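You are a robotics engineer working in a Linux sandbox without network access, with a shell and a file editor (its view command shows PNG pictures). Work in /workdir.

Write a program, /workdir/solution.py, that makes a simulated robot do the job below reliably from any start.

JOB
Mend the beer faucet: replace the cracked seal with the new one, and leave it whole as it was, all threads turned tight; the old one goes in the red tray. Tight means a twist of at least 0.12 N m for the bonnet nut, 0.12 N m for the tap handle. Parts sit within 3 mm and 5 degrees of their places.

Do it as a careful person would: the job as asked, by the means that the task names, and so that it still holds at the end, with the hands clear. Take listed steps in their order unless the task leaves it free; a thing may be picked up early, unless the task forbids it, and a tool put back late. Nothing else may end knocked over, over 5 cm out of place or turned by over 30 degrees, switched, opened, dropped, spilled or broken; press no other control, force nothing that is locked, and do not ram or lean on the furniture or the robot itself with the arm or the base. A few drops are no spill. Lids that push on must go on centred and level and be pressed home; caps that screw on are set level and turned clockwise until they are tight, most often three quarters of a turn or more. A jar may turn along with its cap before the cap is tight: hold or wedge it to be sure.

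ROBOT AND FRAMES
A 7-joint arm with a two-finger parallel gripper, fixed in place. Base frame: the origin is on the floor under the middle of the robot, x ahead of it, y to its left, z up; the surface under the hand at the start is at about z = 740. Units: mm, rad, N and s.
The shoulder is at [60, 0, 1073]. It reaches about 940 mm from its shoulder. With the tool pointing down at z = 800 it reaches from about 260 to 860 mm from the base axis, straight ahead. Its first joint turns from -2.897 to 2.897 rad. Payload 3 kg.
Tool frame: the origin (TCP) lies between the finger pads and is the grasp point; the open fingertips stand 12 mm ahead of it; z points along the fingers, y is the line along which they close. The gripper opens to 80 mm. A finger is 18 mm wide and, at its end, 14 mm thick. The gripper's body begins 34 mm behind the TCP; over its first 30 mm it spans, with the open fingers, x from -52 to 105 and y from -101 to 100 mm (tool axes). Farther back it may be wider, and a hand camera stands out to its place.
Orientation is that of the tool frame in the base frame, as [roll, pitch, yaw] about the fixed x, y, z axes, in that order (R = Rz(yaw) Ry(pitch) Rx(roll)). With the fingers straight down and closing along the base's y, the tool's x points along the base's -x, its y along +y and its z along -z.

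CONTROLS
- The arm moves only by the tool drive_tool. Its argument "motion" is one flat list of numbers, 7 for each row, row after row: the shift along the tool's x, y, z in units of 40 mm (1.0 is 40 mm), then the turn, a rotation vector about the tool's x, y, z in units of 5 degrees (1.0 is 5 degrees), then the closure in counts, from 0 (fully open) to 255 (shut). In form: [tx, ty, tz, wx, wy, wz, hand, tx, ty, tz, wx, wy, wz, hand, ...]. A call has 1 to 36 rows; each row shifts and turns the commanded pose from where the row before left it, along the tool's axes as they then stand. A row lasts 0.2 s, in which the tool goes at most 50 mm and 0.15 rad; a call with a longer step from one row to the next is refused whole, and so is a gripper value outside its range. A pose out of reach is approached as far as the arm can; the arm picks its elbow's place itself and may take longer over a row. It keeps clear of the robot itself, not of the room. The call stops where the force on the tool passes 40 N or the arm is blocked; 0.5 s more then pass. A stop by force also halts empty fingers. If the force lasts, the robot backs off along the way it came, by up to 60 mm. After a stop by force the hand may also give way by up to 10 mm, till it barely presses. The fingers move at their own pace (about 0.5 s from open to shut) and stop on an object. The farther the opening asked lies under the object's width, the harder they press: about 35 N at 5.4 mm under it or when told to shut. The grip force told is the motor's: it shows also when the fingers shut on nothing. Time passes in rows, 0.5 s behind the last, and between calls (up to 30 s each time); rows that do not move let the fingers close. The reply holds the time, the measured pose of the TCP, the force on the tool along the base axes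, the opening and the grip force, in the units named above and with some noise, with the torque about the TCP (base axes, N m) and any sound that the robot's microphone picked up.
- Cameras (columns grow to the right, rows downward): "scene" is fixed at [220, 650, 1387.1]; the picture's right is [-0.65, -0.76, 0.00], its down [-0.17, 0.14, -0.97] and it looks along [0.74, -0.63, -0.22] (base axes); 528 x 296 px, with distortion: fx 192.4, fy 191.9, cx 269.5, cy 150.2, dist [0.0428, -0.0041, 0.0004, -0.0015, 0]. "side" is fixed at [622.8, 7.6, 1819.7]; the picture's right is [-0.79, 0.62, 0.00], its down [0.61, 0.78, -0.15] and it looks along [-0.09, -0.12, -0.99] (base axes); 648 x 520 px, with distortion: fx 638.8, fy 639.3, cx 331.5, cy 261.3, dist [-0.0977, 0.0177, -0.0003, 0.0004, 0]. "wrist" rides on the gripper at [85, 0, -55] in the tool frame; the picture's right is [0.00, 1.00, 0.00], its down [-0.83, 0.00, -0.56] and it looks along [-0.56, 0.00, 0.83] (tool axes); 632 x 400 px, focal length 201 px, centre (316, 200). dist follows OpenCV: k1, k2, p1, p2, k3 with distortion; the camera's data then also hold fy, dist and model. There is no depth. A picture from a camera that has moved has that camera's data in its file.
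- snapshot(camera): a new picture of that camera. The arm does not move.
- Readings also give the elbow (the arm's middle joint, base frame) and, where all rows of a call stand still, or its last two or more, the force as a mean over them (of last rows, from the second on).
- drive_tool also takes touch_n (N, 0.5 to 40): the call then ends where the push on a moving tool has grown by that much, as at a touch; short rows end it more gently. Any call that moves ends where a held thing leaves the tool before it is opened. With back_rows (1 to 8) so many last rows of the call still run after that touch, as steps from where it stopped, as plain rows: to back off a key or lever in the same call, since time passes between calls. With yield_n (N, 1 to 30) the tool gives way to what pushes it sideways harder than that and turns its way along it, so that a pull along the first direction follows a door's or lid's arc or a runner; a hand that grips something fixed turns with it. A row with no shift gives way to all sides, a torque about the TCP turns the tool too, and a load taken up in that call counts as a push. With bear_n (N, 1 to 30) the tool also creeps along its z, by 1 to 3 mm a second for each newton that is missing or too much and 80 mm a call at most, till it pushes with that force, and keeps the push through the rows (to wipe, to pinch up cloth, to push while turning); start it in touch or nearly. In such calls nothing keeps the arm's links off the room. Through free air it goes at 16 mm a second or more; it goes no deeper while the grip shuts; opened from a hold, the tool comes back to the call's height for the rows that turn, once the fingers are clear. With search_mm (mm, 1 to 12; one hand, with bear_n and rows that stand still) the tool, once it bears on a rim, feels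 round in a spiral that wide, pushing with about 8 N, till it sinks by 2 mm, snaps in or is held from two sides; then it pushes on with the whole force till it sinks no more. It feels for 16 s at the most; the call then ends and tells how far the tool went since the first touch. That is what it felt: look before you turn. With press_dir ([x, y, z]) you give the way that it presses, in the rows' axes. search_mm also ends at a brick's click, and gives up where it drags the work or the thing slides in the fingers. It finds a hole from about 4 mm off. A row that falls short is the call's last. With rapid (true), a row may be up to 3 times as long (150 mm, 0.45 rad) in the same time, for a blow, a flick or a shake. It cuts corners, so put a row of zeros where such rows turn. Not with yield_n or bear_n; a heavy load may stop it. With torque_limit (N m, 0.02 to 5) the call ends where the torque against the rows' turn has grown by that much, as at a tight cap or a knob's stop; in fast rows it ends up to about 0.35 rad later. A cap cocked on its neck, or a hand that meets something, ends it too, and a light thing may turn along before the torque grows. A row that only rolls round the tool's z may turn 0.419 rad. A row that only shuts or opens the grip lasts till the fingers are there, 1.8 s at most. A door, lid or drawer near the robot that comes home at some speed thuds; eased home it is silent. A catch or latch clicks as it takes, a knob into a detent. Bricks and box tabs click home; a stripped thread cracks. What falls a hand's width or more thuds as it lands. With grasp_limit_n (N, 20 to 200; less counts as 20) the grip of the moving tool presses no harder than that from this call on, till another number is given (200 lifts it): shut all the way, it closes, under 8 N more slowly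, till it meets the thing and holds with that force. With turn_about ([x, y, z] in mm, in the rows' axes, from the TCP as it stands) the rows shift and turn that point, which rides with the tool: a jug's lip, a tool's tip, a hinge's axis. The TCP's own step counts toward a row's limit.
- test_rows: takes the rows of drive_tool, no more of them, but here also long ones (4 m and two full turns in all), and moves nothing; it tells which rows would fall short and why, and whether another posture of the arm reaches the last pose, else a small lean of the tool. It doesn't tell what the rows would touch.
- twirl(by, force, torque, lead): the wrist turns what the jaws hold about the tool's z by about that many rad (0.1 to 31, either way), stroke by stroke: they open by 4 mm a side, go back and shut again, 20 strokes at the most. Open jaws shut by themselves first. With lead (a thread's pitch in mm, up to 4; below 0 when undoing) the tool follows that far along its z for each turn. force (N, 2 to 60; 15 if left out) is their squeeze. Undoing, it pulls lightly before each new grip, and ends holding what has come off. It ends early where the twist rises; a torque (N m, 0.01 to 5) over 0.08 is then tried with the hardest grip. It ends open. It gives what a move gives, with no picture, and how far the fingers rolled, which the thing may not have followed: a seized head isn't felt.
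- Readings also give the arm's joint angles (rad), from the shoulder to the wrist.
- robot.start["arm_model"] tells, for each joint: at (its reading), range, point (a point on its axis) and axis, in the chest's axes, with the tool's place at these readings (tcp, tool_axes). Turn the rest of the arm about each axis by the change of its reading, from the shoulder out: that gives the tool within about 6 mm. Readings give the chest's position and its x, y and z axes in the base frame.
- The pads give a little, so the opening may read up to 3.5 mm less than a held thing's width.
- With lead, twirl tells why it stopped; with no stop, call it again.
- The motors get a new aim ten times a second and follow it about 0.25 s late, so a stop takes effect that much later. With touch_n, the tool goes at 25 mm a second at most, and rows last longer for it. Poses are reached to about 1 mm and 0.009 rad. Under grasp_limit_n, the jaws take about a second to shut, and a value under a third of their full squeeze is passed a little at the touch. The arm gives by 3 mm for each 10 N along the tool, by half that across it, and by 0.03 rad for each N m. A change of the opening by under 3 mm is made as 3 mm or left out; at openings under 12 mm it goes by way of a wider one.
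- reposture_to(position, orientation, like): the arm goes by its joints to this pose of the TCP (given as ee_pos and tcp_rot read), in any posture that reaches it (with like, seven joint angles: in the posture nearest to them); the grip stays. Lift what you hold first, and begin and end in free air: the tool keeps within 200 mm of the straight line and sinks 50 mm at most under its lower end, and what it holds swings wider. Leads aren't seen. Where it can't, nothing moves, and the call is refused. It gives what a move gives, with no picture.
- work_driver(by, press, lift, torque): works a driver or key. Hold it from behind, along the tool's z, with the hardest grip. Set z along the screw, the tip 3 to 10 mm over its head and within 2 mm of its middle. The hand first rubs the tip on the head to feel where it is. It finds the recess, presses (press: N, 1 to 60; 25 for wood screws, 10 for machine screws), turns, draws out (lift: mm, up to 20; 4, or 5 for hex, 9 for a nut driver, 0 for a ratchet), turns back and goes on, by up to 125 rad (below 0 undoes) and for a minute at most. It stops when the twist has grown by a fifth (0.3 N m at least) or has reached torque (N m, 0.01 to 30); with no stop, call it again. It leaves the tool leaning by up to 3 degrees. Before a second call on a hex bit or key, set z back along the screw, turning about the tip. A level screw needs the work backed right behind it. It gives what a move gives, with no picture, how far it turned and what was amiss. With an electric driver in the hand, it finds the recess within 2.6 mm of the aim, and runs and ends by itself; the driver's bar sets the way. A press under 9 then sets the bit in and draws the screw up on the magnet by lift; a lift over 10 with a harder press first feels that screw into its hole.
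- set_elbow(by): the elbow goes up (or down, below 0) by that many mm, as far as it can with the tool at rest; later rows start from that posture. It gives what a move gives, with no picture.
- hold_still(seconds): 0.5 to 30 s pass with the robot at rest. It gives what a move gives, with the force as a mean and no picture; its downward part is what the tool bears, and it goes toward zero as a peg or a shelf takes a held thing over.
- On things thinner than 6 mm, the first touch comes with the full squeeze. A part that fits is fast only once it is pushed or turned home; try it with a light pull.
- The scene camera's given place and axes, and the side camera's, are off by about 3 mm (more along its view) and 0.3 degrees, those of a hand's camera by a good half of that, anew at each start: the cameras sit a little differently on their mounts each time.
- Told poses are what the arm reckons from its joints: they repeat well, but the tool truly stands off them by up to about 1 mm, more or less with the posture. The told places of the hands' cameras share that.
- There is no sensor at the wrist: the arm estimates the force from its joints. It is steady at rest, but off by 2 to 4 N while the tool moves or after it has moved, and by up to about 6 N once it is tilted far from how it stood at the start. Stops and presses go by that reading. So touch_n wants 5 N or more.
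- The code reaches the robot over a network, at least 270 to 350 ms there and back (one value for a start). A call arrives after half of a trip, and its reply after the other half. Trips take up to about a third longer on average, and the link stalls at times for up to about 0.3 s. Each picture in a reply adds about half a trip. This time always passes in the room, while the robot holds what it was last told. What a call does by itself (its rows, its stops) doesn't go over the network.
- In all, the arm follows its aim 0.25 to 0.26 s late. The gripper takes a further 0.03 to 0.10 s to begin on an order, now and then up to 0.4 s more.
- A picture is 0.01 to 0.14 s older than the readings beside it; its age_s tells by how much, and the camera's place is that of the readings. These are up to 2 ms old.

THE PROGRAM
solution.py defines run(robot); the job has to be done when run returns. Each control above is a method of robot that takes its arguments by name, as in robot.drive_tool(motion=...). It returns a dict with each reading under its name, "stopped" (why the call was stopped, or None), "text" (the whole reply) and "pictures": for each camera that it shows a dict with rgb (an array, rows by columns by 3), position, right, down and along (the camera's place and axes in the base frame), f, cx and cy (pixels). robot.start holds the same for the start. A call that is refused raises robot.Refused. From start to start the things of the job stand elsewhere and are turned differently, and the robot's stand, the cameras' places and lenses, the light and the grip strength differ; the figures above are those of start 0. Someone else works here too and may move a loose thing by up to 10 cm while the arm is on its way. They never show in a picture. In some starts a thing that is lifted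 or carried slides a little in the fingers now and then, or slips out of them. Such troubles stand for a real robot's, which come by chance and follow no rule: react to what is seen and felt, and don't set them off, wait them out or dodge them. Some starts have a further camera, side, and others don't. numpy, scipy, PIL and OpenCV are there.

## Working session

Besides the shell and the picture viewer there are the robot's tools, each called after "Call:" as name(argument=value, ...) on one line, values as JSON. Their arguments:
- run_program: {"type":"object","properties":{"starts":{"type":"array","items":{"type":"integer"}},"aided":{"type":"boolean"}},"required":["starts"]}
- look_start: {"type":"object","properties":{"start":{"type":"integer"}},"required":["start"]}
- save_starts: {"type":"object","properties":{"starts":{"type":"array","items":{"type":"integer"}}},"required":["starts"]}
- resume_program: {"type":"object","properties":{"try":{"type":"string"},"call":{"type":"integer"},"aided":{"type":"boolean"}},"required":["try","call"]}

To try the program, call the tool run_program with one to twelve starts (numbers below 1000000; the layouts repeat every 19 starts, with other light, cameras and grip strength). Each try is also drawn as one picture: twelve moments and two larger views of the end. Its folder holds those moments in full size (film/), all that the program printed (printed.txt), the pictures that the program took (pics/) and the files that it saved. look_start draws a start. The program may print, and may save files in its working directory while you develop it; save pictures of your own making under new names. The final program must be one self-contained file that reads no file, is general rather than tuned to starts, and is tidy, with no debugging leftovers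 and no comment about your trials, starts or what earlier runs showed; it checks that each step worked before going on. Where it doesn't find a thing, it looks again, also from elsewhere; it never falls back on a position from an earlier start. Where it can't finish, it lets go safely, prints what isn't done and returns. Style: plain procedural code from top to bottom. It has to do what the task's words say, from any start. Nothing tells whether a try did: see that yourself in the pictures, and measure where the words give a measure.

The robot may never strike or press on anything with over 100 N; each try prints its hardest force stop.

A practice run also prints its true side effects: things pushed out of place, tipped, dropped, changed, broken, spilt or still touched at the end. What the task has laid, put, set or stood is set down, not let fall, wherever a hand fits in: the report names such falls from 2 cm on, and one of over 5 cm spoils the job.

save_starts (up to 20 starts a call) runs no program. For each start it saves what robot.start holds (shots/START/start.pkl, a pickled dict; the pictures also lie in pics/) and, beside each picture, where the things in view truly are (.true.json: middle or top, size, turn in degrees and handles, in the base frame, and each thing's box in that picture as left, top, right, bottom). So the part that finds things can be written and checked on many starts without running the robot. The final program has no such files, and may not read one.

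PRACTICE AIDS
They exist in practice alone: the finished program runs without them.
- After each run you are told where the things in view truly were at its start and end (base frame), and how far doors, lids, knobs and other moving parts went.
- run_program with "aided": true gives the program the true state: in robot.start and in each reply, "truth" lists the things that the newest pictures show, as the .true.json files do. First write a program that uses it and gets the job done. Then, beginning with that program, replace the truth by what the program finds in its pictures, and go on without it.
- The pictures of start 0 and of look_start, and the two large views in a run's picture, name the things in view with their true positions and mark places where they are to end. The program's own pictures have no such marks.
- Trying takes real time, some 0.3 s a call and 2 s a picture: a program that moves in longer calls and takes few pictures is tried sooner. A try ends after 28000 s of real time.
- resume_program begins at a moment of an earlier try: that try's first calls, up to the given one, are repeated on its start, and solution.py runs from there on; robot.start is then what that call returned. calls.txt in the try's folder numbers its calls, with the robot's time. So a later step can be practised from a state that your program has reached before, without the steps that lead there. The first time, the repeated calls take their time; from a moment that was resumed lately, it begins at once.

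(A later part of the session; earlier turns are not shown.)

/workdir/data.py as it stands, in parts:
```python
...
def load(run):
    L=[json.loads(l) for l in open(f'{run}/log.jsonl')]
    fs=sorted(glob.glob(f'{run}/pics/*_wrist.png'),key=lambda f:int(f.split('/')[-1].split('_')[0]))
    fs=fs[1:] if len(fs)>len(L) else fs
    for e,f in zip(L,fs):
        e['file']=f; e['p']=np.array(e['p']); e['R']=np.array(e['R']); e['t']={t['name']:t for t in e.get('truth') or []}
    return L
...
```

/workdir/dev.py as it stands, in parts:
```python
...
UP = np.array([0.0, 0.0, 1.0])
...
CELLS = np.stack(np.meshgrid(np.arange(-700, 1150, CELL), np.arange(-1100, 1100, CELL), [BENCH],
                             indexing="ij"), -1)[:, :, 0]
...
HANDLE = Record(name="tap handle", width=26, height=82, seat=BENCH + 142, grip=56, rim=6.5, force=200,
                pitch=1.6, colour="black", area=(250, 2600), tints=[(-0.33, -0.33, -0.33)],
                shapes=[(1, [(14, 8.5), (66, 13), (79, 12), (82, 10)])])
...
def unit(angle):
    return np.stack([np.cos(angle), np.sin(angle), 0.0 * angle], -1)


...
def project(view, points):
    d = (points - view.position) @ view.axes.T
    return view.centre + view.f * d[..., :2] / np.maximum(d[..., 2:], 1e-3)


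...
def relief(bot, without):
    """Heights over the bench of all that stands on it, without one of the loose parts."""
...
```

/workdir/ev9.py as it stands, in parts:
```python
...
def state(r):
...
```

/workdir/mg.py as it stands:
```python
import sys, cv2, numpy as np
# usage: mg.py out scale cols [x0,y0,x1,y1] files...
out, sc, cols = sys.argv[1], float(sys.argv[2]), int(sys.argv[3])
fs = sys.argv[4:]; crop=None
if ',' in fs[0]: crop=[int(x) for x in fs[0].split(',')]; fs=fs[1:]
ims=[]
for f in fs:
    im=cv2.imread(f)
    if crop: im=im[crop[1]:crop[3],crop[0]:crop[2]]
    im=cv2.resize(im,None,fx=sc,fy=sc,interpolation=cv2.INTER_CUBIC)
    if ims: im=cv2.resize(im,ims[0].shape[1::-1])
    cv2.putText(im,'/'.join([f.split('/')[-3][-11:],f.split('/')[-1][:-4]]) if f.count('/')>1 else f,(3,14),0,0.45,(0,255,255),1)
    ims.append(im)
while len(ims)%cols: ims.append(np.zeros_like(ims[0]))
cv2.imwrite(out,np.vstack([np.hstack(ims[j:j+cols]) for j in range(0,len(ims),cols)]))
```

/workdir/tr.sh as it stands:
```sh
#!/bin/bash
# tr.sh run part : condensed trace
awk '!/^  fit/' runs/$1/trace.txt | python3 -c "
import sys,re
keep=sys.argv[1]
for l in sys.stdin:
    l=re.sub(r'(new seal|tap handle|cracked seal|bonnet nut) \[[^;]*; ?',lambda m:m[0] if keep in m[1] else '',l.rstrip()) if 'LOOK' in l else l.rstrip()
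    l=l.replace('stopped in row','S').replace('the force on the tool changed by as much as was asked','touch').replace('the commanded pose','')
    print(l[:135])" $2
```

```bash
cd /workdir && ./tr.sh 047_start407 handle | awk '/t78[0-9]\./{f=1} f' | grep -v "^    t" | cut -c1-150 | head -70; grep -n -B12 -A6 "STOP 616.8" runs/047_start407/trace.txt | cut -c1-170; cat show.py
```

```text
  LOOK 47 hover tap handle [503.0, 408.0, 787.0] 0;
  posture upright [503.39 406.54 746.  ] None
  LOOK 48 hover tap handle [503.0, 408.0, 787.0] 0;
  posture upright [502.99 406.09 746.  ] None
## STOP 799.7 S 6: the held thing left the tool;  is now the measured one
## TROUBLE the tap handle slipped out of the fingers
  LOOK 49 handle tap handle [587.0, 285.0, 752.0] 87; 
  LOOK 50 stem tap handle [587.0, 285.0, 752.0] 87; 
  LOOK 51 stem tap handle [587.0, 285.0, 752.0] 87;
  LOOK 52 stem tap handle [587.0, 285.0, 752.0] 87; 
## axis [0.26 0.06 0.  ] 3 0.1
  LOOK 53 high tap handle [587.0, 285.0, 752.0] 87;
  LOOK 54 high tap handle [587.0, 285.0, 752.0] 87; 
  blob tap handle [432.51 107.   789.2 ] 454.28 0.94
  LOOK 55 high tap handle [587.0, 285.0, 752.0] 87; 
  LOOK 56 high tap handle [587.0, 285.0, 752.0] 87;
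  blob tap handle [482.74 339.33 789.2 ] 665.05 1.0
  LOOK 57 high tap handle [587.0, 285.0, 752.0] 87;
  blob tap handle [623.91 608.44 789.2 ] 278.89 0.69
  LOOK 58 high tap handle [587.0, 285.0, 752.0] 87;
  LOOK 59 high tap handle [587.0, 285.0, 752.0] 87; 
  LOOK 60 high tap handle [587.0, 285.0, 752.0] 87;
  blob tap handle [517.61 359.81 789.2 ] 309.88 0.95
  LOOK 61 high tap handle [587.0, 285.0, 752.0] 87;
  blob tap handle [492.3  331.35 789.2 ] 509.95 0.99
  heading -1.2 0.12 0 -64.4
  LOOK 62 hover tap handle [587.0, 285.0, 752.0] 87; 
  posture None [519.35 344.48 740.  ] 0.17
## no match at hover tap handle
  LOOK 63 high tap handle [587.0, 285.0, 752.0] 87;
  LOOK 64 high tap handle [587.0, 285.0, 752.0] 87; 
  blob tap handle [432.01 107.26 789.2 ] 524.19 0.95
  LOOK 65 high tap handle [587.0, 285.0, 752.0] 87; 
  LOOK 66 high tap handle [587.0, 285.0, 752.0] 87;
  blob tap handle [481.44 339.17 789.2 ] 617.56 1.0
  LOOK 67 high tap handle [587.0, 285.0, 752.0] 87; 
  LOOK 68 high tap handle [587.0, 285.0, 752.0] 87;
  blob tap handle [520.12 359.37 789.2 ] 258.01 0.95
  LOOK 69 high tap handle [587.0, 285.0, 752.0] 87;
  blob tap handle [493.11 331.04 789.2 ] 478.28 1.0
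  blob tap handle [557.56 302.57 789.2 ] 307.29 1.0
  LOOK 70 high tap handle [587.0, 285.0, 752.0] 87;
  blob tap handle [559.7  290.61 789.2 ] 314.83 1.0
  heading -0.5 0.0 5 -64.99
  LOOK 71 hover tap handle [587.0, 285.0, 752.0] 87;
  posture lying [587.02 256.96 752.  ] 4.96
  swing -568.73 1.37 0.43
  heading -0.47 0.35 -5 -347.25
## TROUBLE the hand met something on its way down
  LOOK 72 handle tap handle [587.0, 285.0, 752.0] 87; 
  LOOK 73 stem tap handle [587.0, 285.0, 752.0] 87; 
  LOOK 74 stem tap handle [587.0, 285.0, 752.0] 87;
  LOOK 75 stem tap handle [587.0, 285.0, 752.0] 87; 
## axis [ 0.11 -0.07  0.  ] 3 0.17
  LOOK 76 high tap handle [587.0, 285.0, 752.0] 87;
  blob tap handle [559.8  293.33 789.2 ] 290.87 1.0
  blob tap handle [807.07 -60.18 789.2 ] 483.95 0.73
  blob tap handle [559.15 476.28 789.2 ] 256.26 0.98
  heading -0.4 0.0 5 -64.79
  LOOK 77 hover tap handle [587.0, 285.0, 752.0] 87;
  posture lying [572.59 318.12 752.  ] 1.53
  swing -473.01 0.97 -0.77
  heading -0.73 0.35 -5 -220.91
## TROUBLE the hand met something on its way down
  LOOK 78 handle tap handle [587.0, 285.0, 752.0] 87; 
  LOOK 79 stem tap handle [587.0, 285.0, 752.0] 87; 
  LOOK 80 stem tap handle [587.0, 285.0, 752.0] 87;
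  LOOK 81 stem tap handle [587.0, 285.0, 752.0] 87; 
## axis [-0.05 -0.09  0.  ] 3 0.14
  LOOK 82 high tap handle [587.0, 285.0, 752.0] 87;
413-  stroke 6.97 False
414-    t602.1 p[504.8, 259.9, 874.4] r[-3.142, 0.002, 3.119] F[1.3, -0.7, 1.0] Tz0.06 w40.7 q7 -0.047 
415-    t604.7 p[506.1, 258.4, 873.8] r[3.14, -0.003, 0.002] F[1.8, -0.6, -1.7] Tz0.03 w40.7 q7 -2.864 
416-    t605.7 p[505.6, 258.3, 873.7] r[3.14, -0.003, -0.009] F[1.0, -0.6, -1.2] Tz0.03 w40.7 q7 -2.857 
417-    t607.0 p[505.2, 260.3, 873.8] r[-3.142, -0.003, -0.009] F[1.3, 2.0, -1.3] Tz0.04 w26.7 q7 -2.855 
418-    t608.0 p[505.2, 260.3, 873.8] r[-3.142, -0.003, -0.009] F[-0.5, 1.8, 1.2] Tz0.02 w26.7 q7 -2.855 
419-    t610.5 p[505.1, 259.8, 873.2] r[3.138, 0.0, 3.117] F[-1.4, 4.0, 0.6] Tz0.08 w26.7 q7 -0.056 
420-  stroke 6.3 False
421-    t611.7 p[505.3, 259.0, 873.0] r[3.14, 0.0, 3.114] F[-1.1, -0.2, 0.9] Tz0.1 w40.7 q7 -0.056 
422-    t614.3 p[505.4, 259.1, 872.8] r[-3.14, -0.002, -0.014] F[0.5, 0.5, -0.8] Tz-0.01 w40.7 q7 -2.855 
423-    t615.5 p[506.2, 258.7, 873.7] r[-3.142, -0.002, -0.025] F[1.4, -0.3, 0.1] Tz0.09 w40.7 q7 -2.848 
424-    t616.8 p[505.8, 260.5, 873.5] r[-3.142, -0.002, -0.023] F[0.1, -0.9, 0.3] Tz0.11 w26.7 q7 -2.845 stopped in row 1: the force on the tool passed its limit at 40 N 
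425:## STOP 616.8 stopped in row 1: the force on the tool passed its limit at 40 N (the readings are from after the stop); the commanded pose is now the measured one
426-## TROUBLE the arm was stopped: stopped in row 1: the force on the tool passed its limit at 40 N (the readings are from after the stop); the commanded pose is now the
427-    t618.1 p[505.8, 260.5, 873.5] r[-3.142, -0.002, -0.023] F[0.5, -0.4, -0.3] Tz0.1 w42.6 q7 -2.845 
428-    t620.2 p[505.2, 259.8, 989.8] r[-3.142, -0.002, -0.023] F[1.4, -0.1, -0.1] Tz0.0 w42.6 q7 -2.595 
429-    t626.3 p[505.5, 259.6, 916.6] r[3.14, -0.005, 2.622] F[0.5, -0.4, 0.0] Tz0.1 w79.6 q7 0.738 
430-  LOOK 36 stem new seal [505.0, 261.0, 859.0] 0; bonnet nut [505.0, 261.0, 863.0] 0; tap handle [503.0, 408.0, 787.0] 0; cracked seal [475.0, 34.0, 748.0] 0;
431-  fit stem [504.67 260.13 898.  ] off [-1.34  1.46] match 0.89
import sys, data, subprocess
# show.py out scale cols crop run:n run:n ...
fs=[]
for a in sys.argv[5:]:
    r,n=a.split(':'); L=data.load('runs/'+r)
    fs+=[e['file'] for e in L if str(e['n']) in n.split(',') or e['tag'] in n.split(',')]
subprocess.run(['python3','mg.py',*sys.argv[1:5],*fs])
```

```bash
cd /workdir && grep -v "^  fit" runs/047_start410/trace.txt | awk '/t11[5-9]\./{f=1} f' | cut -c1-150 | sed 's/new seal [^;]*; //; s/bonnet nut [^;]*; //' | head -48; python3 show.py v/a.png 0.8 3 0,0,632,400 047_start410:17,18,19,20,21,22,23,24,25
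```

```text
    t115.4 p[505.0, 310.7, 943.9] r[3.14, -0.002, -2.716] F[0.3, -0.4, 0.7] Tz-0.16 w41.8 q7 0.227 
    t116.7 p[505.1, 310.4, 943.9] r[3.138, -0.002, -2.716] F[0.6, -1.9, 0.7] Tz-0.12 w24.5 q7 0.225 
    t119.3 p[505.2, 310.7, 944.3] r[3.141, 0.002, 0.712] F[-0.2, 1.5, 3.0] Tz-0.08 w24.5 q7 -3.135 
    t120.6 p[505.3, 310.6, 947.4] r[-3.14, 0.0, 0.707] F[-0.1, 0.3, -1.4] Tz-0.21 w24.5 q7 -3.136 
  stroke 970.38 rise 3.1
    t122.8 p[504.8, 310.7, 991.2] r[-3.14, 0.002, 0.707] F[0.3, 0.7, -1.4] Tz-0.1 w24.5 q7 -3.187 
    t128.3 p[525.3, 485.3, 991.4] r[3.138, -0.002, -2.332] F[0.3, 0.0, 0.6] Tz-0.22 w0.0 q7 0.082 stopped in row 21: the held thing left the tool; the
## STOP 128.3 stopped in row 21: the held thing left the tool; the commanded pose is now the measured one
## TROUBLE the tap handle slipped out of the fingers
    t129.4 p[525.2, 485.2, 991.3] r[3.138, -0.001, -2.328] F[0.7, 0.2, 0.5] Tz-0.22 w0.0 q7 0.079 
    t130.9 p[525.3, 485.3, 996.2] r[3.138, 0.0, -2.328] F[0.3, 0.6, -0.3] Tz-0.12 w79.9 q7 0.079 
    t133.0 p[504.2, 310.6, 995.9] r[-3.141, 0.007, 3.138] F[0.0, 0.4, -0.4] Tz-0.04 w79.9 q7 0.628 
  LOOK 13 handle tap handle [577.0, 508.0, 757.0] 97;
    t135.1 p[505.3, 310.5, 915.4] r[-3.136, -0.007, 2.639] F[0.7, -1.1, 0.5] Tz-0.27 w79.9 q7 1.134 
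  LOOK 14 stem tap handle [577.0, 508.0, 757.0] 97;
    t138.0 p[505.2, 310.7, 916.4] r[-3.14, 0.0, -2.583] F[-1.0, -0.8, 1.4] Tz-0.1 w79.9 q7 0.108 
  LOOK 15 stem tap handle [577.0, 508.0, 757.0] 97;
    t140.2 p[505.3, 310.6, 916.5] r[-3.14, 0.002, 3.132] F[-1.7, -0.9, -1.0] Tz-0.26 w79.9 q7 0.663 
  LOOK 16 stem tap handle [577.0, 508.0, 757.0] 97;
## axis [ 0.08 -0.35  0.  ] 3 0.08
    t142.3 p[504.5, 310.7, 990.4] r[-3.141, 0.004, 3.136] F[0.0, 0.6, 1.3] Tz-0.16 w79.9 q7 0.632 
    t144.3 p[525.9, 485.6, 989.8] r[-3.14, 0.0, -2.335] F[1.0, 0.2, 0.3] Tz-0.16 w79.9 q7 0.101 
  LOOK 17 high tap handle [577.0, 508.0, 757.0] 97;
  blob tap handle [492.71 389.07 789.2 ] 729.56 1.0
    t146.9 p[492.3, 388.7, 990.6] r[3.138, 0.007, -2.414] F[-1.4, 1.1, 1.1] Tz-0.2 w79.9 q7 0.054 
  LOOK 18 high tap handle [577.0, 508.0, 757.0] 97;
    t150.1 p[336.1, 309.5, 990.0] r[3.138, -0.005, -2.295] F[1.0, 0.3, 1.5] Tz-0.07 w79.9 q7 -0.113 
  LOOK 19 high tap handle [577.0, 508.0, 757.0] 97;
  blob tap handle [432.23 155.   789.2 ] 405.66 0.97
  blob tap handle [529.18 478.31 789.2 ] 307.92 1.0
    t153.4 p[528.6, 479.3, 989.6] r[-3.138, -0.002, -2.346] F[-1.8, 0.6, 0.3] Tz-0.03 w79.9 q7 0.108 
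  LOOK 20 high tap handle [577.0, 508.0, 757.0] 97;
  blob tap handle [493.72 388.4  789.2 ] 750.15 1.0
    t156.3 p[493.2, 388.1, 990.6] r[-3.141, 0.002, -2.412] F[0.1, 1.1, -0.2] Tz-0.16 w79.9 q7 0.058 
  LOOK 21 high tap handle [577.0, 508.0, 757.0] 97;
    t158.7 p[449.9, 471.5, 989.8] r[-3.14, -0.002, -2.26] F[1.3, -0.4, -0.9] Tz-0.05 w79.9 q7 0.094 
  LOOK 22 high tap handle [577.0, 508.0, 757.0] 97;
  blob tap handle [483.4  386.86 789.2 ] 653.65 1.0
  blob tap handle [513.94 719.99 789.2 ] 259.93 0.43
    t161.3 p[483.6, 385.6, 989.7] r[3.136, 0.005, -2.403] F[0.2, 1.2, 0.5] Tz-0.12 w79.9 q7 0.047 
  LOOK 23 high tap handle [577.0, 508.0, 757.0] 97;
    t164.6 p[450.9, 149.8, 990.7] r[-3.136, -0.002, -2.775] F[0.4, 0.4, -1.0] Tz-0.21 w79.9 q7 -0.042 
  LOOK 24 high tap handle [577.0, 508.0, 757.0] 97;
  blob tap handle [730.07 -89.11 789.2 ] 308.77 0.55
    t167.6 p[451.1, 149.5, 1101.1] r[-3.135, -0.002, -2.773] F[-0.5, 0.5, -0.9] Tz-0.05 w79.9 q7 -0.052 
    t171.1 p[729.5, -89.9, 1098.5] r[3.138, 0.0, 3.005] F[0.5, 1.8, -0.2] Tz-0.24 w79.9 q7 -0.016 
    t172.1 p[730.1, -88.0, 1100.1] r[3.138, -0.002, 3.005] F[0.3, -0.3, 0.0] Tz-0.06 w79.9 q7 -0.014 
  LOOK 25 high tap handle [577.0, 508.0, 757.0] 97;
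```

View /workdir/v/a.png

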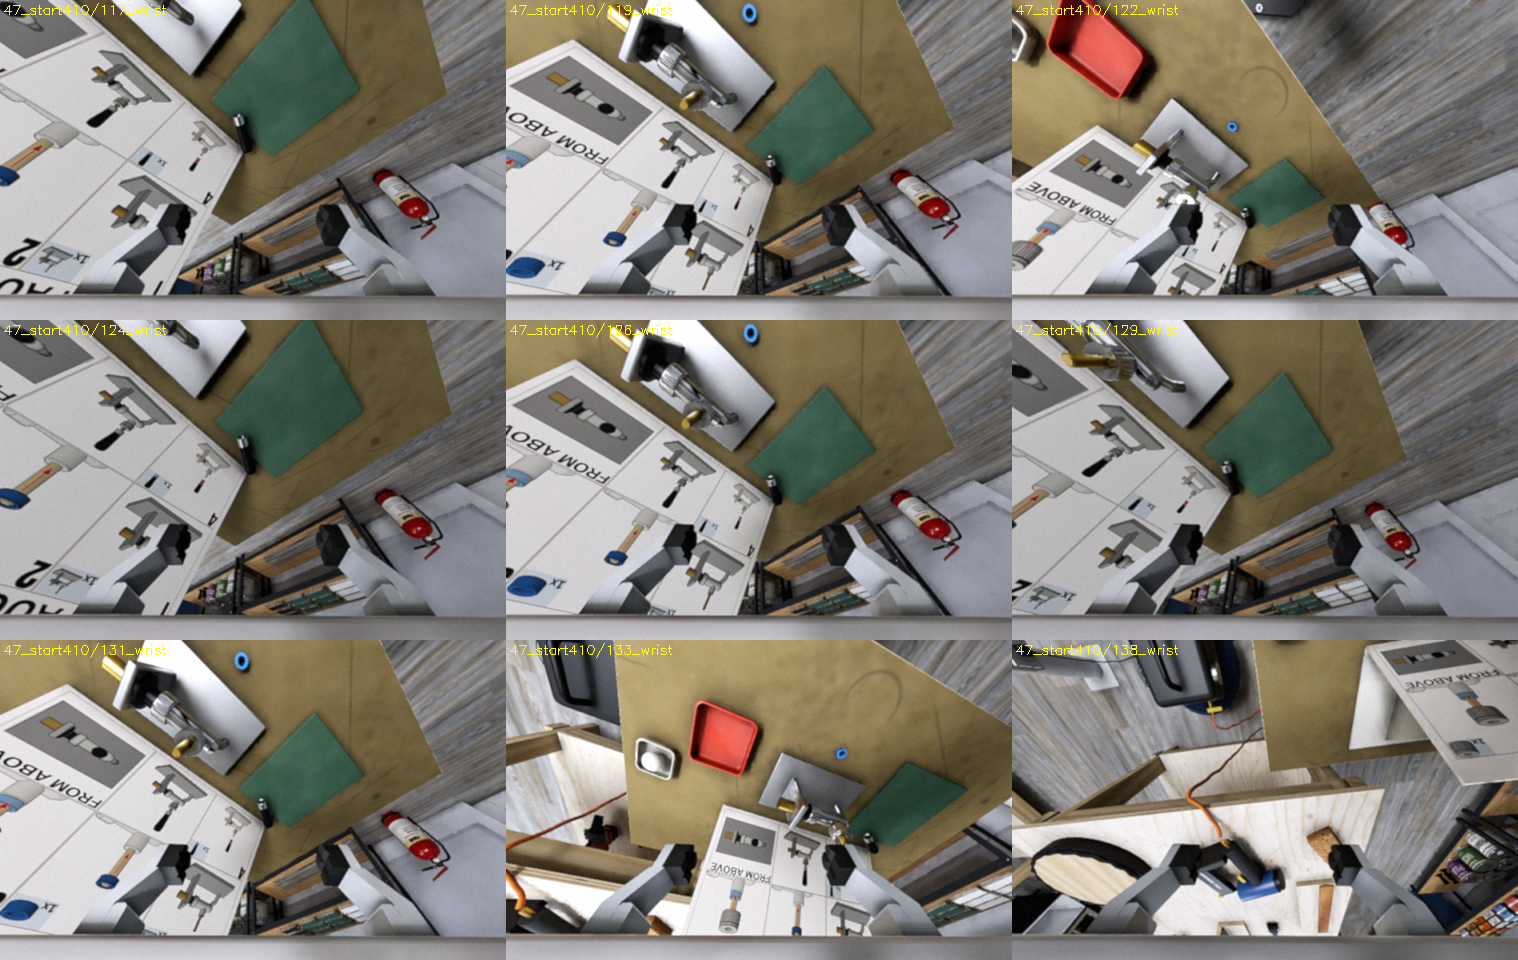

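```bash
cd /workdir && cat go.sh; ls h*.py; cat h3.py; cat ev9.py; cat data.py
```

```text
#!/bin/bash
# go.sh run look seed count [oracle]
python mk.py $1 $2; (cat dev.py h_common.py; echo "SEED=$3; COUNT=$4; import shutil; shutil.copy('/workdir/state.pkl','state.pkl')"; [ -n "$5" ] && cat h_oracle.py; cat ${H:-h2.py}) > solution.py
h1.py
h2.py
h3.py
h_common.py
h_oracle.py
def run(robot):
    bot = resume(robot); part = bot.held; rng = np.random.default_rng(SEED)
    for k in range(COUNT):
        rise(bot, carry_height(part))
        place, head = choose_place(bot, swing(part, True))
        bot.lean = 0.0
        head += rng.uniform(-0.6, 0.6)
        transit(bot, at(place, bot.p[2]), facing(head))
        jaws_w = bot.width
        set_down(bot, place, head); withdraw(bot, HIGH)
        foot, R, _, _ = hover_over(bot, part); rise(bot, HIGH)
        bot.opening = 40; g = foot + 14 * UP
        move(bot, at(foot, HIGH), facing(head)); approach(bot, g + 80 * UP, facing(head)); approach(bot, g + 25 * UP, facing(head, -0.85)); approach(bot, g, facing(head, -0.85))
        grasp(bot, part); rise(bot, g[2] + 25); move(bot, bot.p, facing(head, 0.5)); lower(bot, g[2] - 12); jaws(bot, 40); withdraw(bot, HIGH)
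        look_down_on(bot, foot, "check")
        c, tilt = truth_of(bot, part)
        print("  lies at", c, tilt)
        if not attempt(bot, "pick", lambda bot, part: pick(bot, part), (part,)):
            print("GAVE UP"); return
        look(bot, "check"); c, tilt = truth_of(bot, part)
        print("  in hand", np.round(bot.R.T @ (c - part.height / 2 * UP - bot.p) - bot.in_hand, 1), tilt, "lean", bot.lean)
# recall and false leads of blobs() on stored high views
from ev6 import *
import pickle
PARTS={p.name:p for p in (HANDLE,NUT,OLD_SEAL,NEW_SEAL)}
def state(r):
    L=data.load(r)
    if any(e['tag']=='survey' for e in L):
        bot,L,V=replay(r,4); bot.front=find_front(bot); return bot,L,V
    S=pickle.load(open(r+'/state.pkl','rb')); bot=Record(bumps=[],**S)
    def V(e):
        bot.R,bot.lens,bot.width,bot.held=e['R'],np.array(e['lens']),e['w'],e['held']
        return describe(bot,data.pic(e))
    return bot,L,V
if __name__=='__main__':
  tot={}
  for r in sorted(sum([glob.glob(a) for a in sys.argv[1:]],[])):
    bot,L,V=state(r); T={}; cnt=0; seen=set()
    for e in L:
        T.update(e['t'])
        if e['tag']!='high' or e['held']: continue
        key=tuple(np.round(e['p']/30))+tuple(tuple(T[n]['centre']) for n in PARTS if n in T)
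        if key in seen: continue
        seen.add(key); v=V(e); update_ground(bot,v)
        bot.places={n:at(T[n]['centre'],740) for n in PARTS if n in T and 700<T[n]['centre'][2]<800}
        for n,place in list(bot.places.items()):
            B=blobs(bot,v,PARTS[n]); near=apart(place,e['p'])<120
            d=[apart(b,place) for b in B]; hit=min(d,default=999)<(45 if n=='tap handle' else 15)
            F=[b for b,x in zip(B,d) if x>45]
            t=tot.setdefault(n,[0,0,0,0]); t[0]+=near; t[1]+=near and hit; t[2]+=1; t[3]+=len(F)
            fr=lambda b:np.round([(b-bot.axis)@unit(bot.front),(b-bot.axis)@unit(bot.front+np.pi/2)]).astype(int)
            if near and not hit: print('MISS',r[5:],e['n'],n,fr(place),T[n]['tilt'],np.round(d))
            if F: print('  false',r[5:],e['n'],n,*[fr(b) for b in F])
  print(tot)
import json, glob, numpy as np, cv2, pickle
def load(run):
    L=[json.loads(l) for l in open(f'{run}/log.jsonl')]
    fs=sorted(glob.glob(f'{run}/pics/*_wrist.png'),key=lambda f:int(f.split('/')[-1].split('_')[0]))
    fs=fs[1:] if len(fs)>len(L) else fs
    for e,f in zip(L,fs):
        e['file']=f; e['p']=np.array(e['p']); e['R']=np.array(e['R']); e['t']={t['name']:t for t in e.get('truth') or []}
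    return L
def pic(e):
    j=json.load(open(e['file'][:-4]+'.json'))
    d={k:(np.array(v) if isinstance(v,list) else v) for k,v in j.items()}
    d['rgb']=cv2.imread(e['file'])[...,::-1].copy(); return d
RUNS=[r for r in sorted(glob.glob('runs/016_start2*'))]
```

```bash
cd /workdir && python3 show.py v/a.png 0.8 3 0,0,632,400 047_start407:53,58,61,70,71,77
```

```text
(no output)
```

View /workdir/v/a.png

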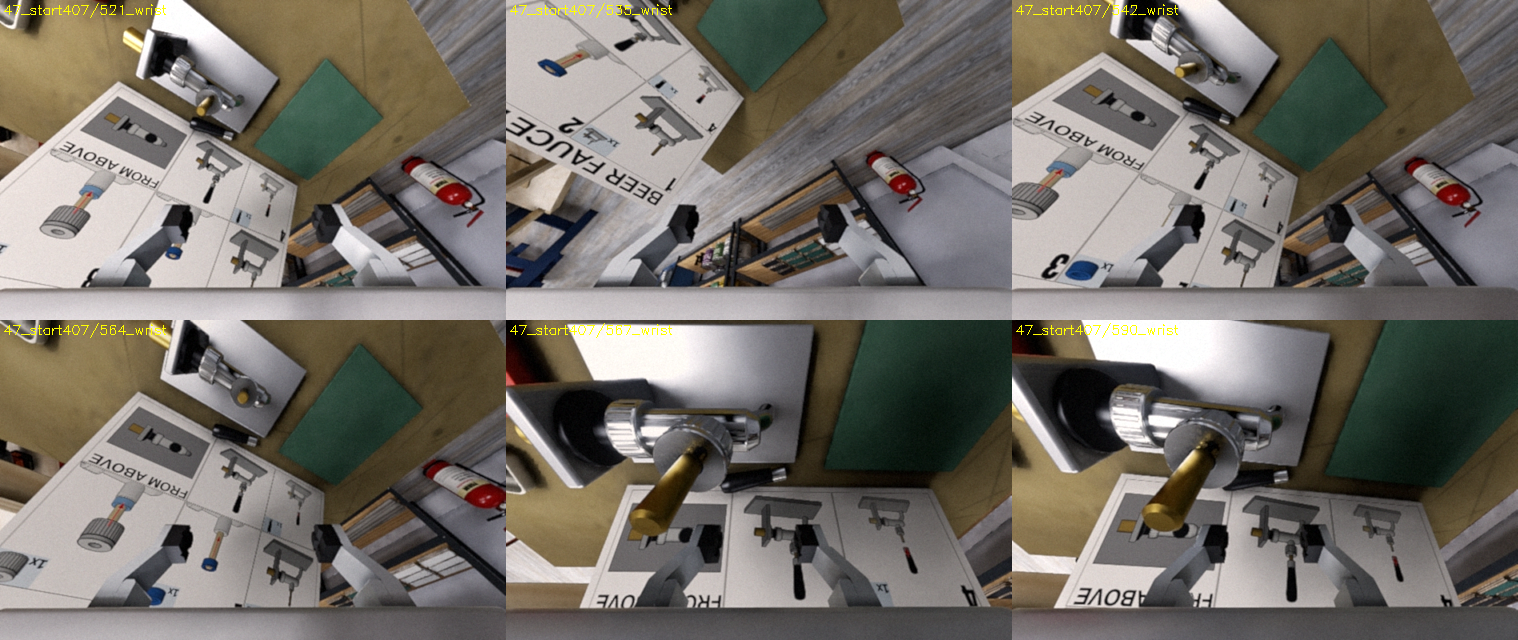

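```bash
cd /workdir && python3 - <<'E'
import data,numpy as np
from ev9 import *
for r in ['047_start410','047_start407','047_start400','047_start409']:
    L=data.load('runs/'+r)
    t=[e['t']['faucet leaflet'] for e in L if 'faucet leaflet' in e['t']]
    bot,L,V=state('runs/'+r); bot.places={}
    h=relief(bot,HANDLE)
    ahead, left = ((CELLS - bot.axis) @ unit(bot.front + turn) for turn in (0, np.pi / 2))
    m=(h>=80)&(ahead>40); c=np.array(t[0]['centre']) if t else None
    print(r,t and {k:v for k,v in t[0].items() if k!='box'}, 'f of 80-level',ahead[m].min().round(),left[m].min().round(),left[m].max().round(), t and [((c-bot.axis)@unit(bot.front+a)).round() for a in (0,np.pi/2)])
E
cat h_common.py; cat h2.py; cat mk.py
```

```text
047_start410 {'name': 'faucet leaflet', 'centre': [702.0, 328.0, 873.0], 'size': [420.0, 193.0, 265.0], 'yaw': -90.0, 'tilt': 0, 'foot_top_z': [740.0, 1005.0]} f of 80-level 104.0 -182.0 255.0 [np.float64(195.0), np.float64(32.0)]
047_start407 {'name': 'faucet leaflet', 'centre': [700.0, 326.0, 873.0], 'size': [420.0, 193.0, 265.0], 'yaw': -90.0, 'tilt': 0, 'foot_top_z': [740.0, 1005.0]} f of 80-level 111.0 -150.0 290.0 [np.float64(194.0), np.float64(69.0)]
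047_start400 {'name': 'faucet leaflet', 'centre': [363.0, 731.0, 873.0], 'size': [420.0, 193.0, 265.0], 'yaw': -45.0, 'tilt': 0, 'foot_top_z': [740.0, 1005.0]} f of 80-level 138.0 -209.0 227.0 [np.float64(218.0), np.float64(5.0)]
047_start409 {'name': 'faucet leaflet', 'centre': [281.0, 839.0, 873.0], 'size': [420.0, 193.0, 265.0], 'yaw': -44.0, 'tilt': 0, 'foot_top_z': [740.0, 1005.0]} f of 80-level 110.0 -181.0 266.0 [np.float64(188.0), np.float64(31.0)]


import pickle
PARTS = {p.name: p for p in (HANDLE, NUT, OLD_SEAL, NEW_SEAL)}
def resume(robot):
    S = pickle.load(open("/workdir/state.pkl", "rb"))
    bot = new_bot(robot)
    bot.__dict__.update(S)
    note(bot, robot.start)
    bot.lean = 0.0
    if bot.held:
        bot.held = PARTS[bot.held]; bot.opening = 0; bot.held_width = bot.width; bot.in_hand = bot.held.grip * UP
    return bot
def truth_of(bot, part):
    t = [t for t in bot.truth or [] if t["name"] == part.name]
    return (np.array(t[0]["centre"]), t[0]["tilt"]) if t else (None, None)
def drop(bot, rng, low=False):
    part = bot.held
    rise(bot, carry_height(part))
    F = unit(bot.front); Lf = unit(bot.front + np.pi / 2)
    place, _ = choose_place(bot, [(part.grip, 0.0)])
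    s = rng.uniform(0.3, 1.0)
    p = at(bot.axis + s * (place - bot.axis), carry_height(part))
    transit(bot, p, facing(bearing(p) + rng.uniform(-0.5, 0.5)))
    if s > 0.75:
        move(bot, at(p, rng.uniform(BENCH + part.grip + 60, p[2])))
    bot.held, bot.in_hand, bot.opening = None, None, 60
    drive(bot, [row(bot, rng.normal(0, 2, 3) * [1, 1, 0], rng.normal(0, 0.03, 3))] * 3)
    bot.places[part.name] = at(bot.p, BENCH)
    print("DROP from", np.round(bot.p - bot.axis))
    rise(bot, HIGH)
def run(robot):
    bot = resume(robot); part = bot.held; rng = np.random.default_rng(SEED)
    for k in range(COUNT):
        if k or bot.width < 50: drop(bot, rng)
        else: bot.held, bot.in_hand, bot.opening = None, None, 60; bot.places[part.name] = at(bot.p, BENCH)
        look_down_on(bot, bot.axis - 100 * unit(bot.front), "check")
        c, tilt = truth_of(bot, part)
        fr = lambda b: np.round([(b - bot.axis) @ unit(bot.front), (b - bot.axis) @ unit(bot.front + np.pi / 2), b[2]])
        print("  lies at", c is not None and fr(c), tilt)
        if not attempt(bot, "pick", lambda bot, part: pick(bot, part), (part,)):
            print("GAVE UP"); return
        look(bot, "check"); c, tilt = truth_of(bot, part)
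        print("  in hand", np.round(bot.R.T @ (c - part.height / 2 * UP - bot.p) - bot.in_hand, 1), tilt, "lean", bot.lean)
# mk.py run look_number : pickles the program's state at that look, prints the call number
import sys,pickle,re
from ev6 import *
r,n='runs/'+sys.argv[1],int(sys.argv[2])
bot,L,V=replay(r,n); e=L[n-1]
T=open(r+'/trace.txt').read()
T0=T[:T.index(f'LOOK {n} ')]
S=dict(ground=bot.ground,bench=bot.bench,bench_colour=bot.bench_colour,front=bot.front,lens=np.array(e['lens']),held=e['held'])
S['axis']=at([x['p'] for x in L[:n] if x['tag'] in('stem','handle')][-1],0)
S['places']={}
for x in L[:n]:
    for k,t in x['t'].items():
        if k in('new seal','cracked seal','bonnet nut','tap handle'):
            S['places'].pop(k,None)
            if t['centre'][2]<800: S['places'][k]=at(t['centre'],740)
tops=[float(x) for x in re.findall(r'## top .* (\S+)',T)[:3]]
S['tops']={p.seat:p.seat+p.height+t for p,t in zip((HANDLE,NUT,OLD_SEAL),tops)}
S['travel']={HANDLE.name:5.0,NUT.name:8.3}
pickle.dump(S,open('state.pkl','wb')); print(e['tag'],e['held'],'CALL',[l for l in open(r+'/calls.txt') if 'snapshot' in l][n-1].strip(),S['places'])
```

```bash
cd /workdir && python3 - <<'E'
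import data,numpy as np,cv2
from ev9 import *
r='runs/047_start410'; bot,L,V=state(r)
ims=[]
for e in [L[0],L[2]]:
    v=V(e); im=cv2.resize(v.rgb[...,::-1].astype(np.uint8),None,fx=1.2,fy=1.2)
    c=np.array([702,328,740.]); F=unit(0.0); Lf=unit(np.pi/2)
    for d,z,col in ((0,0,(0,255,0)),(134,265,(0,0,255)),(193,265,(255,0,0))):
        P=project(v,np.array([c+F*(d-96.5)+s*210*Lf+z*UP for s in(-1,1)]))*1.2
        cv2.line(im,tuple(P[0].astype(int)),tuple(P[1].astype(int)),col,1)
    ims.append(im)
cv2.imwrite('v/a.png',np.hstack(ims))
E
```

```text
(no output)
```

View /workdir/v/a.png

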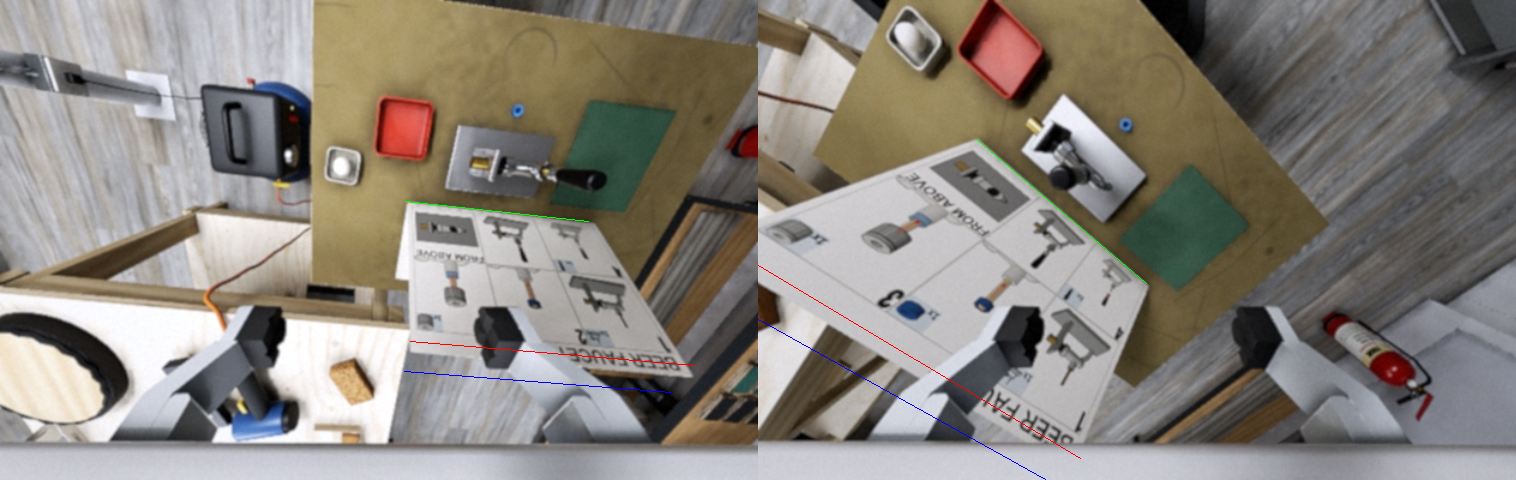

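```bash
cd /workdir && cat > ev15.py <<'E'
# sideways pull on the hand as it grips on the faucet
import glob,re,sys,numpy as np
from scipy.spatial.transform import Rotation
allv=[]
for r in sorted(sum([glob.glob(a) for a in sys.argv[1:]],[])):
    out=[];prev=None
    for l in open(r+'/trace.txt'):
        m=re.match(r'\s+t(\S+) p\[(.*?)\] r\[(.*?)\].* w(\S+) q7 (\S+)',l)
        if 'LOOK' in l and out and out[-1]!='|': out.append('|')
        if not m: continue
        p=np.array(m[2].split(','),float); y=Rotation.from_euler('xyz',np.array(m[3].split(','),float)).as_matrix()[:,1]; w=float(m[4])
        if prev and prev[1]>38 and 22<w<29 and p[2]>860: d=(p-prev[0])@y; out.append(f'{d:.1f}'); allv.append(d)
        prev=(p,w)
    if len(sys.argv[1:])==1: print(r[5:],' '.join(out))
a=np.abs(allv); print(len(a),'rms',np.sqrt((a**2).mean()).round(2),'>1.2',(a>1.2).mean().round(3),'>1.7',(a>1.7).mean().round(3))
E
python3 ev15.py 'runs/047*'
```

```text
047_start400 0.3 -0.5 0.2 0.1 0.2 -0.2 | -0.1 -0.2 0.2 0.2 0.5 -0.0 -0.1 0.0 0.2 0.5 -0.5 0.4 | -1.1 -1.1 -0.2 -0.3 -1.1 -0.3 -0.7 -0.4 -0.6 -0.2 -0.7 -0.1 0.1 | -0.2 -1.3 0.1 0.1 0.2 -0.7 0.2 |
047_start401 0.2 -0.4 -0.1 0.1 0.2 0.0 | 0.8 0.4 0.3 0.5 0.5 0.3 0.0 0.1 0.7 0.5 -0.4 0.7 | -0.2 -1.2 -0.5 -1.0 -0.7 -0.3 -0.6 -0.6 -0.6 -0.3 -0.3 -0.1 -0.3 | -0.8 0.1 -1.0 -1.0 -1.0 -1.2 0.2 -1.0 |
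047_start402 0.1 -0.6 0.0 0.3 -0.1 0.2 | 0.2 0.5 0.5 0.4 0.4 0.8 0.5 0.3 -0.4 1.1 0.3 0.8 | 0.1 -0.8 -1.2 -0.7 -0.6 -0.3 -0.4 -0.8 -0.5 -1.0 0.8 -0.1 -0.4 | 0.1 -1.0 -0.3 1.0 -0.4 -0.5 -1.1 |
047_start403 -0.1 -0.2 0.3 0.1 0.2 -0.4 | -0.3 0.9 -0.4 -0.3 -0.0 -0.6 -0.4 -0.0 0.1 -0.1 0.4 -0.1 | 0.4 0.1 0.5 0.7 0.3 0.2 -1.0 0.3 0.9 0.7 -0.3 0.3 -0.6 | 0.0 0.2 -0.2 0.6 0.7 0.8 1.1 |
047_start404 -0.2 -0.5 0.2 -0.3 -0.2 -0.2 | 0.2 0.1 0.3 0.2 -0.2 -0.0 0.1 0.4 -0.1 -0.0 0.3 0.3 | -0.4 | -0.6 -0.3 -0.4 0.2 -0.1 -0.0 -1.0 -0.6 0.2 -0.1 -0.2 0.2 0.4 0.0 -0.9 | -0.5 -0.2 0.4 -1.4 0.0 -0.4 -0.0 |
047_start405 0.4 -0.2 0.0 0.4 0.4 0.2 | 0.4 0.3 0.2 0.5 0.1 0.5 1.0 0.0 0.0 0.5 0.5 0.1 | -0.5 0.4 -0.6 0.3 0.2 0.5 -0.1 -0.5 0.0 -0.5 -0.8 -0.8 0.7 | -0.4 -1.0 -0.3 -0.5 0.0 -0.4 -0.0 |
047_start406 0.2 0.5 0.0 0.5 0.7 0.7 | 0.6 0.4 0.2 0.5 0.6 0.5 1.1 0.5 0.5 0.3 0.3 0.5 | -0.5 -1.1 -1.2 -0.2 -0.4 -0.1 -1.0 -0.0 -1.0 -0.7 -0.2 -0.9 -0.4 | -0.5 -0.5 -1.2 -0.4 -1.4 -0.6 -0.5 |
047_start407 0.4 0.9 0.8 0.4 0.5 0.2 | 0.9 -0.3 0.9 0.4 0.5 0.4 0.3 0.1 0.1 0.3 0.3 0.5 | -1.1 -1.9 -1.8 -2.0 -1.8 | -0.2 -1.2 -1.5 -1.5 -0.6 -1.8 -1.1 -2.4 -1.5 |
047_start408 -0.2 -0.5 0.3 0.3 -0.1 0.1 | 0.1 1.2 0.4 -0.1 -0.2 0.4 0.1 0.6 0.8 0.4 0.5 -0.2 | -0.4 -0.5 -1.4 0.1 0.1 -0.1 -0.1 -1.0 -0.1 -1.1 -1.2 -0.2 0.0 | -0.8 -0.9 -0.5 -0.1 -0.5 -0.7 -0.2 |
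047_start409 -0.2 0.6 -0.3 0.1 0.1 0.6 | -0.1 -0.1 -0.3 0.2 -0.1 0.5 0.5 -0.2 0.2 0.2 0.1 0.1 | 0.3 -0.8 0.1 0.4 -0.5 -1.0 -0.7 -0.4 -0.1 -0.8 -0.2 -0.1 -0.9 | 0.3 0.3 -0.7 -0.9 0.0 -0.1 -0.1 |
047_start410 -0.4 -0.5 -1.1 -0.4 -0.6 -0.3 |
047_start411 -0.3 -0.3 -1.0 -0.4 -0.1 -0.2 | -0.4 0.5 -0.1 -0.3 -0.4 0.7 -0.6 0.3 -0.0 0.2 -0.4 -0.1 | -0.4 | -0.0 0.4 -0.6 0.2 -0.3 0.6 0.2 0.1 -0.3 -0.6 1.2 -1.2 -0.6 | -0.4 0.1 -0.1 -0.5 -0.1 0.4 -0.2 |
423 rms 0.59 >1.2 0.045 >1.7 0.014
```

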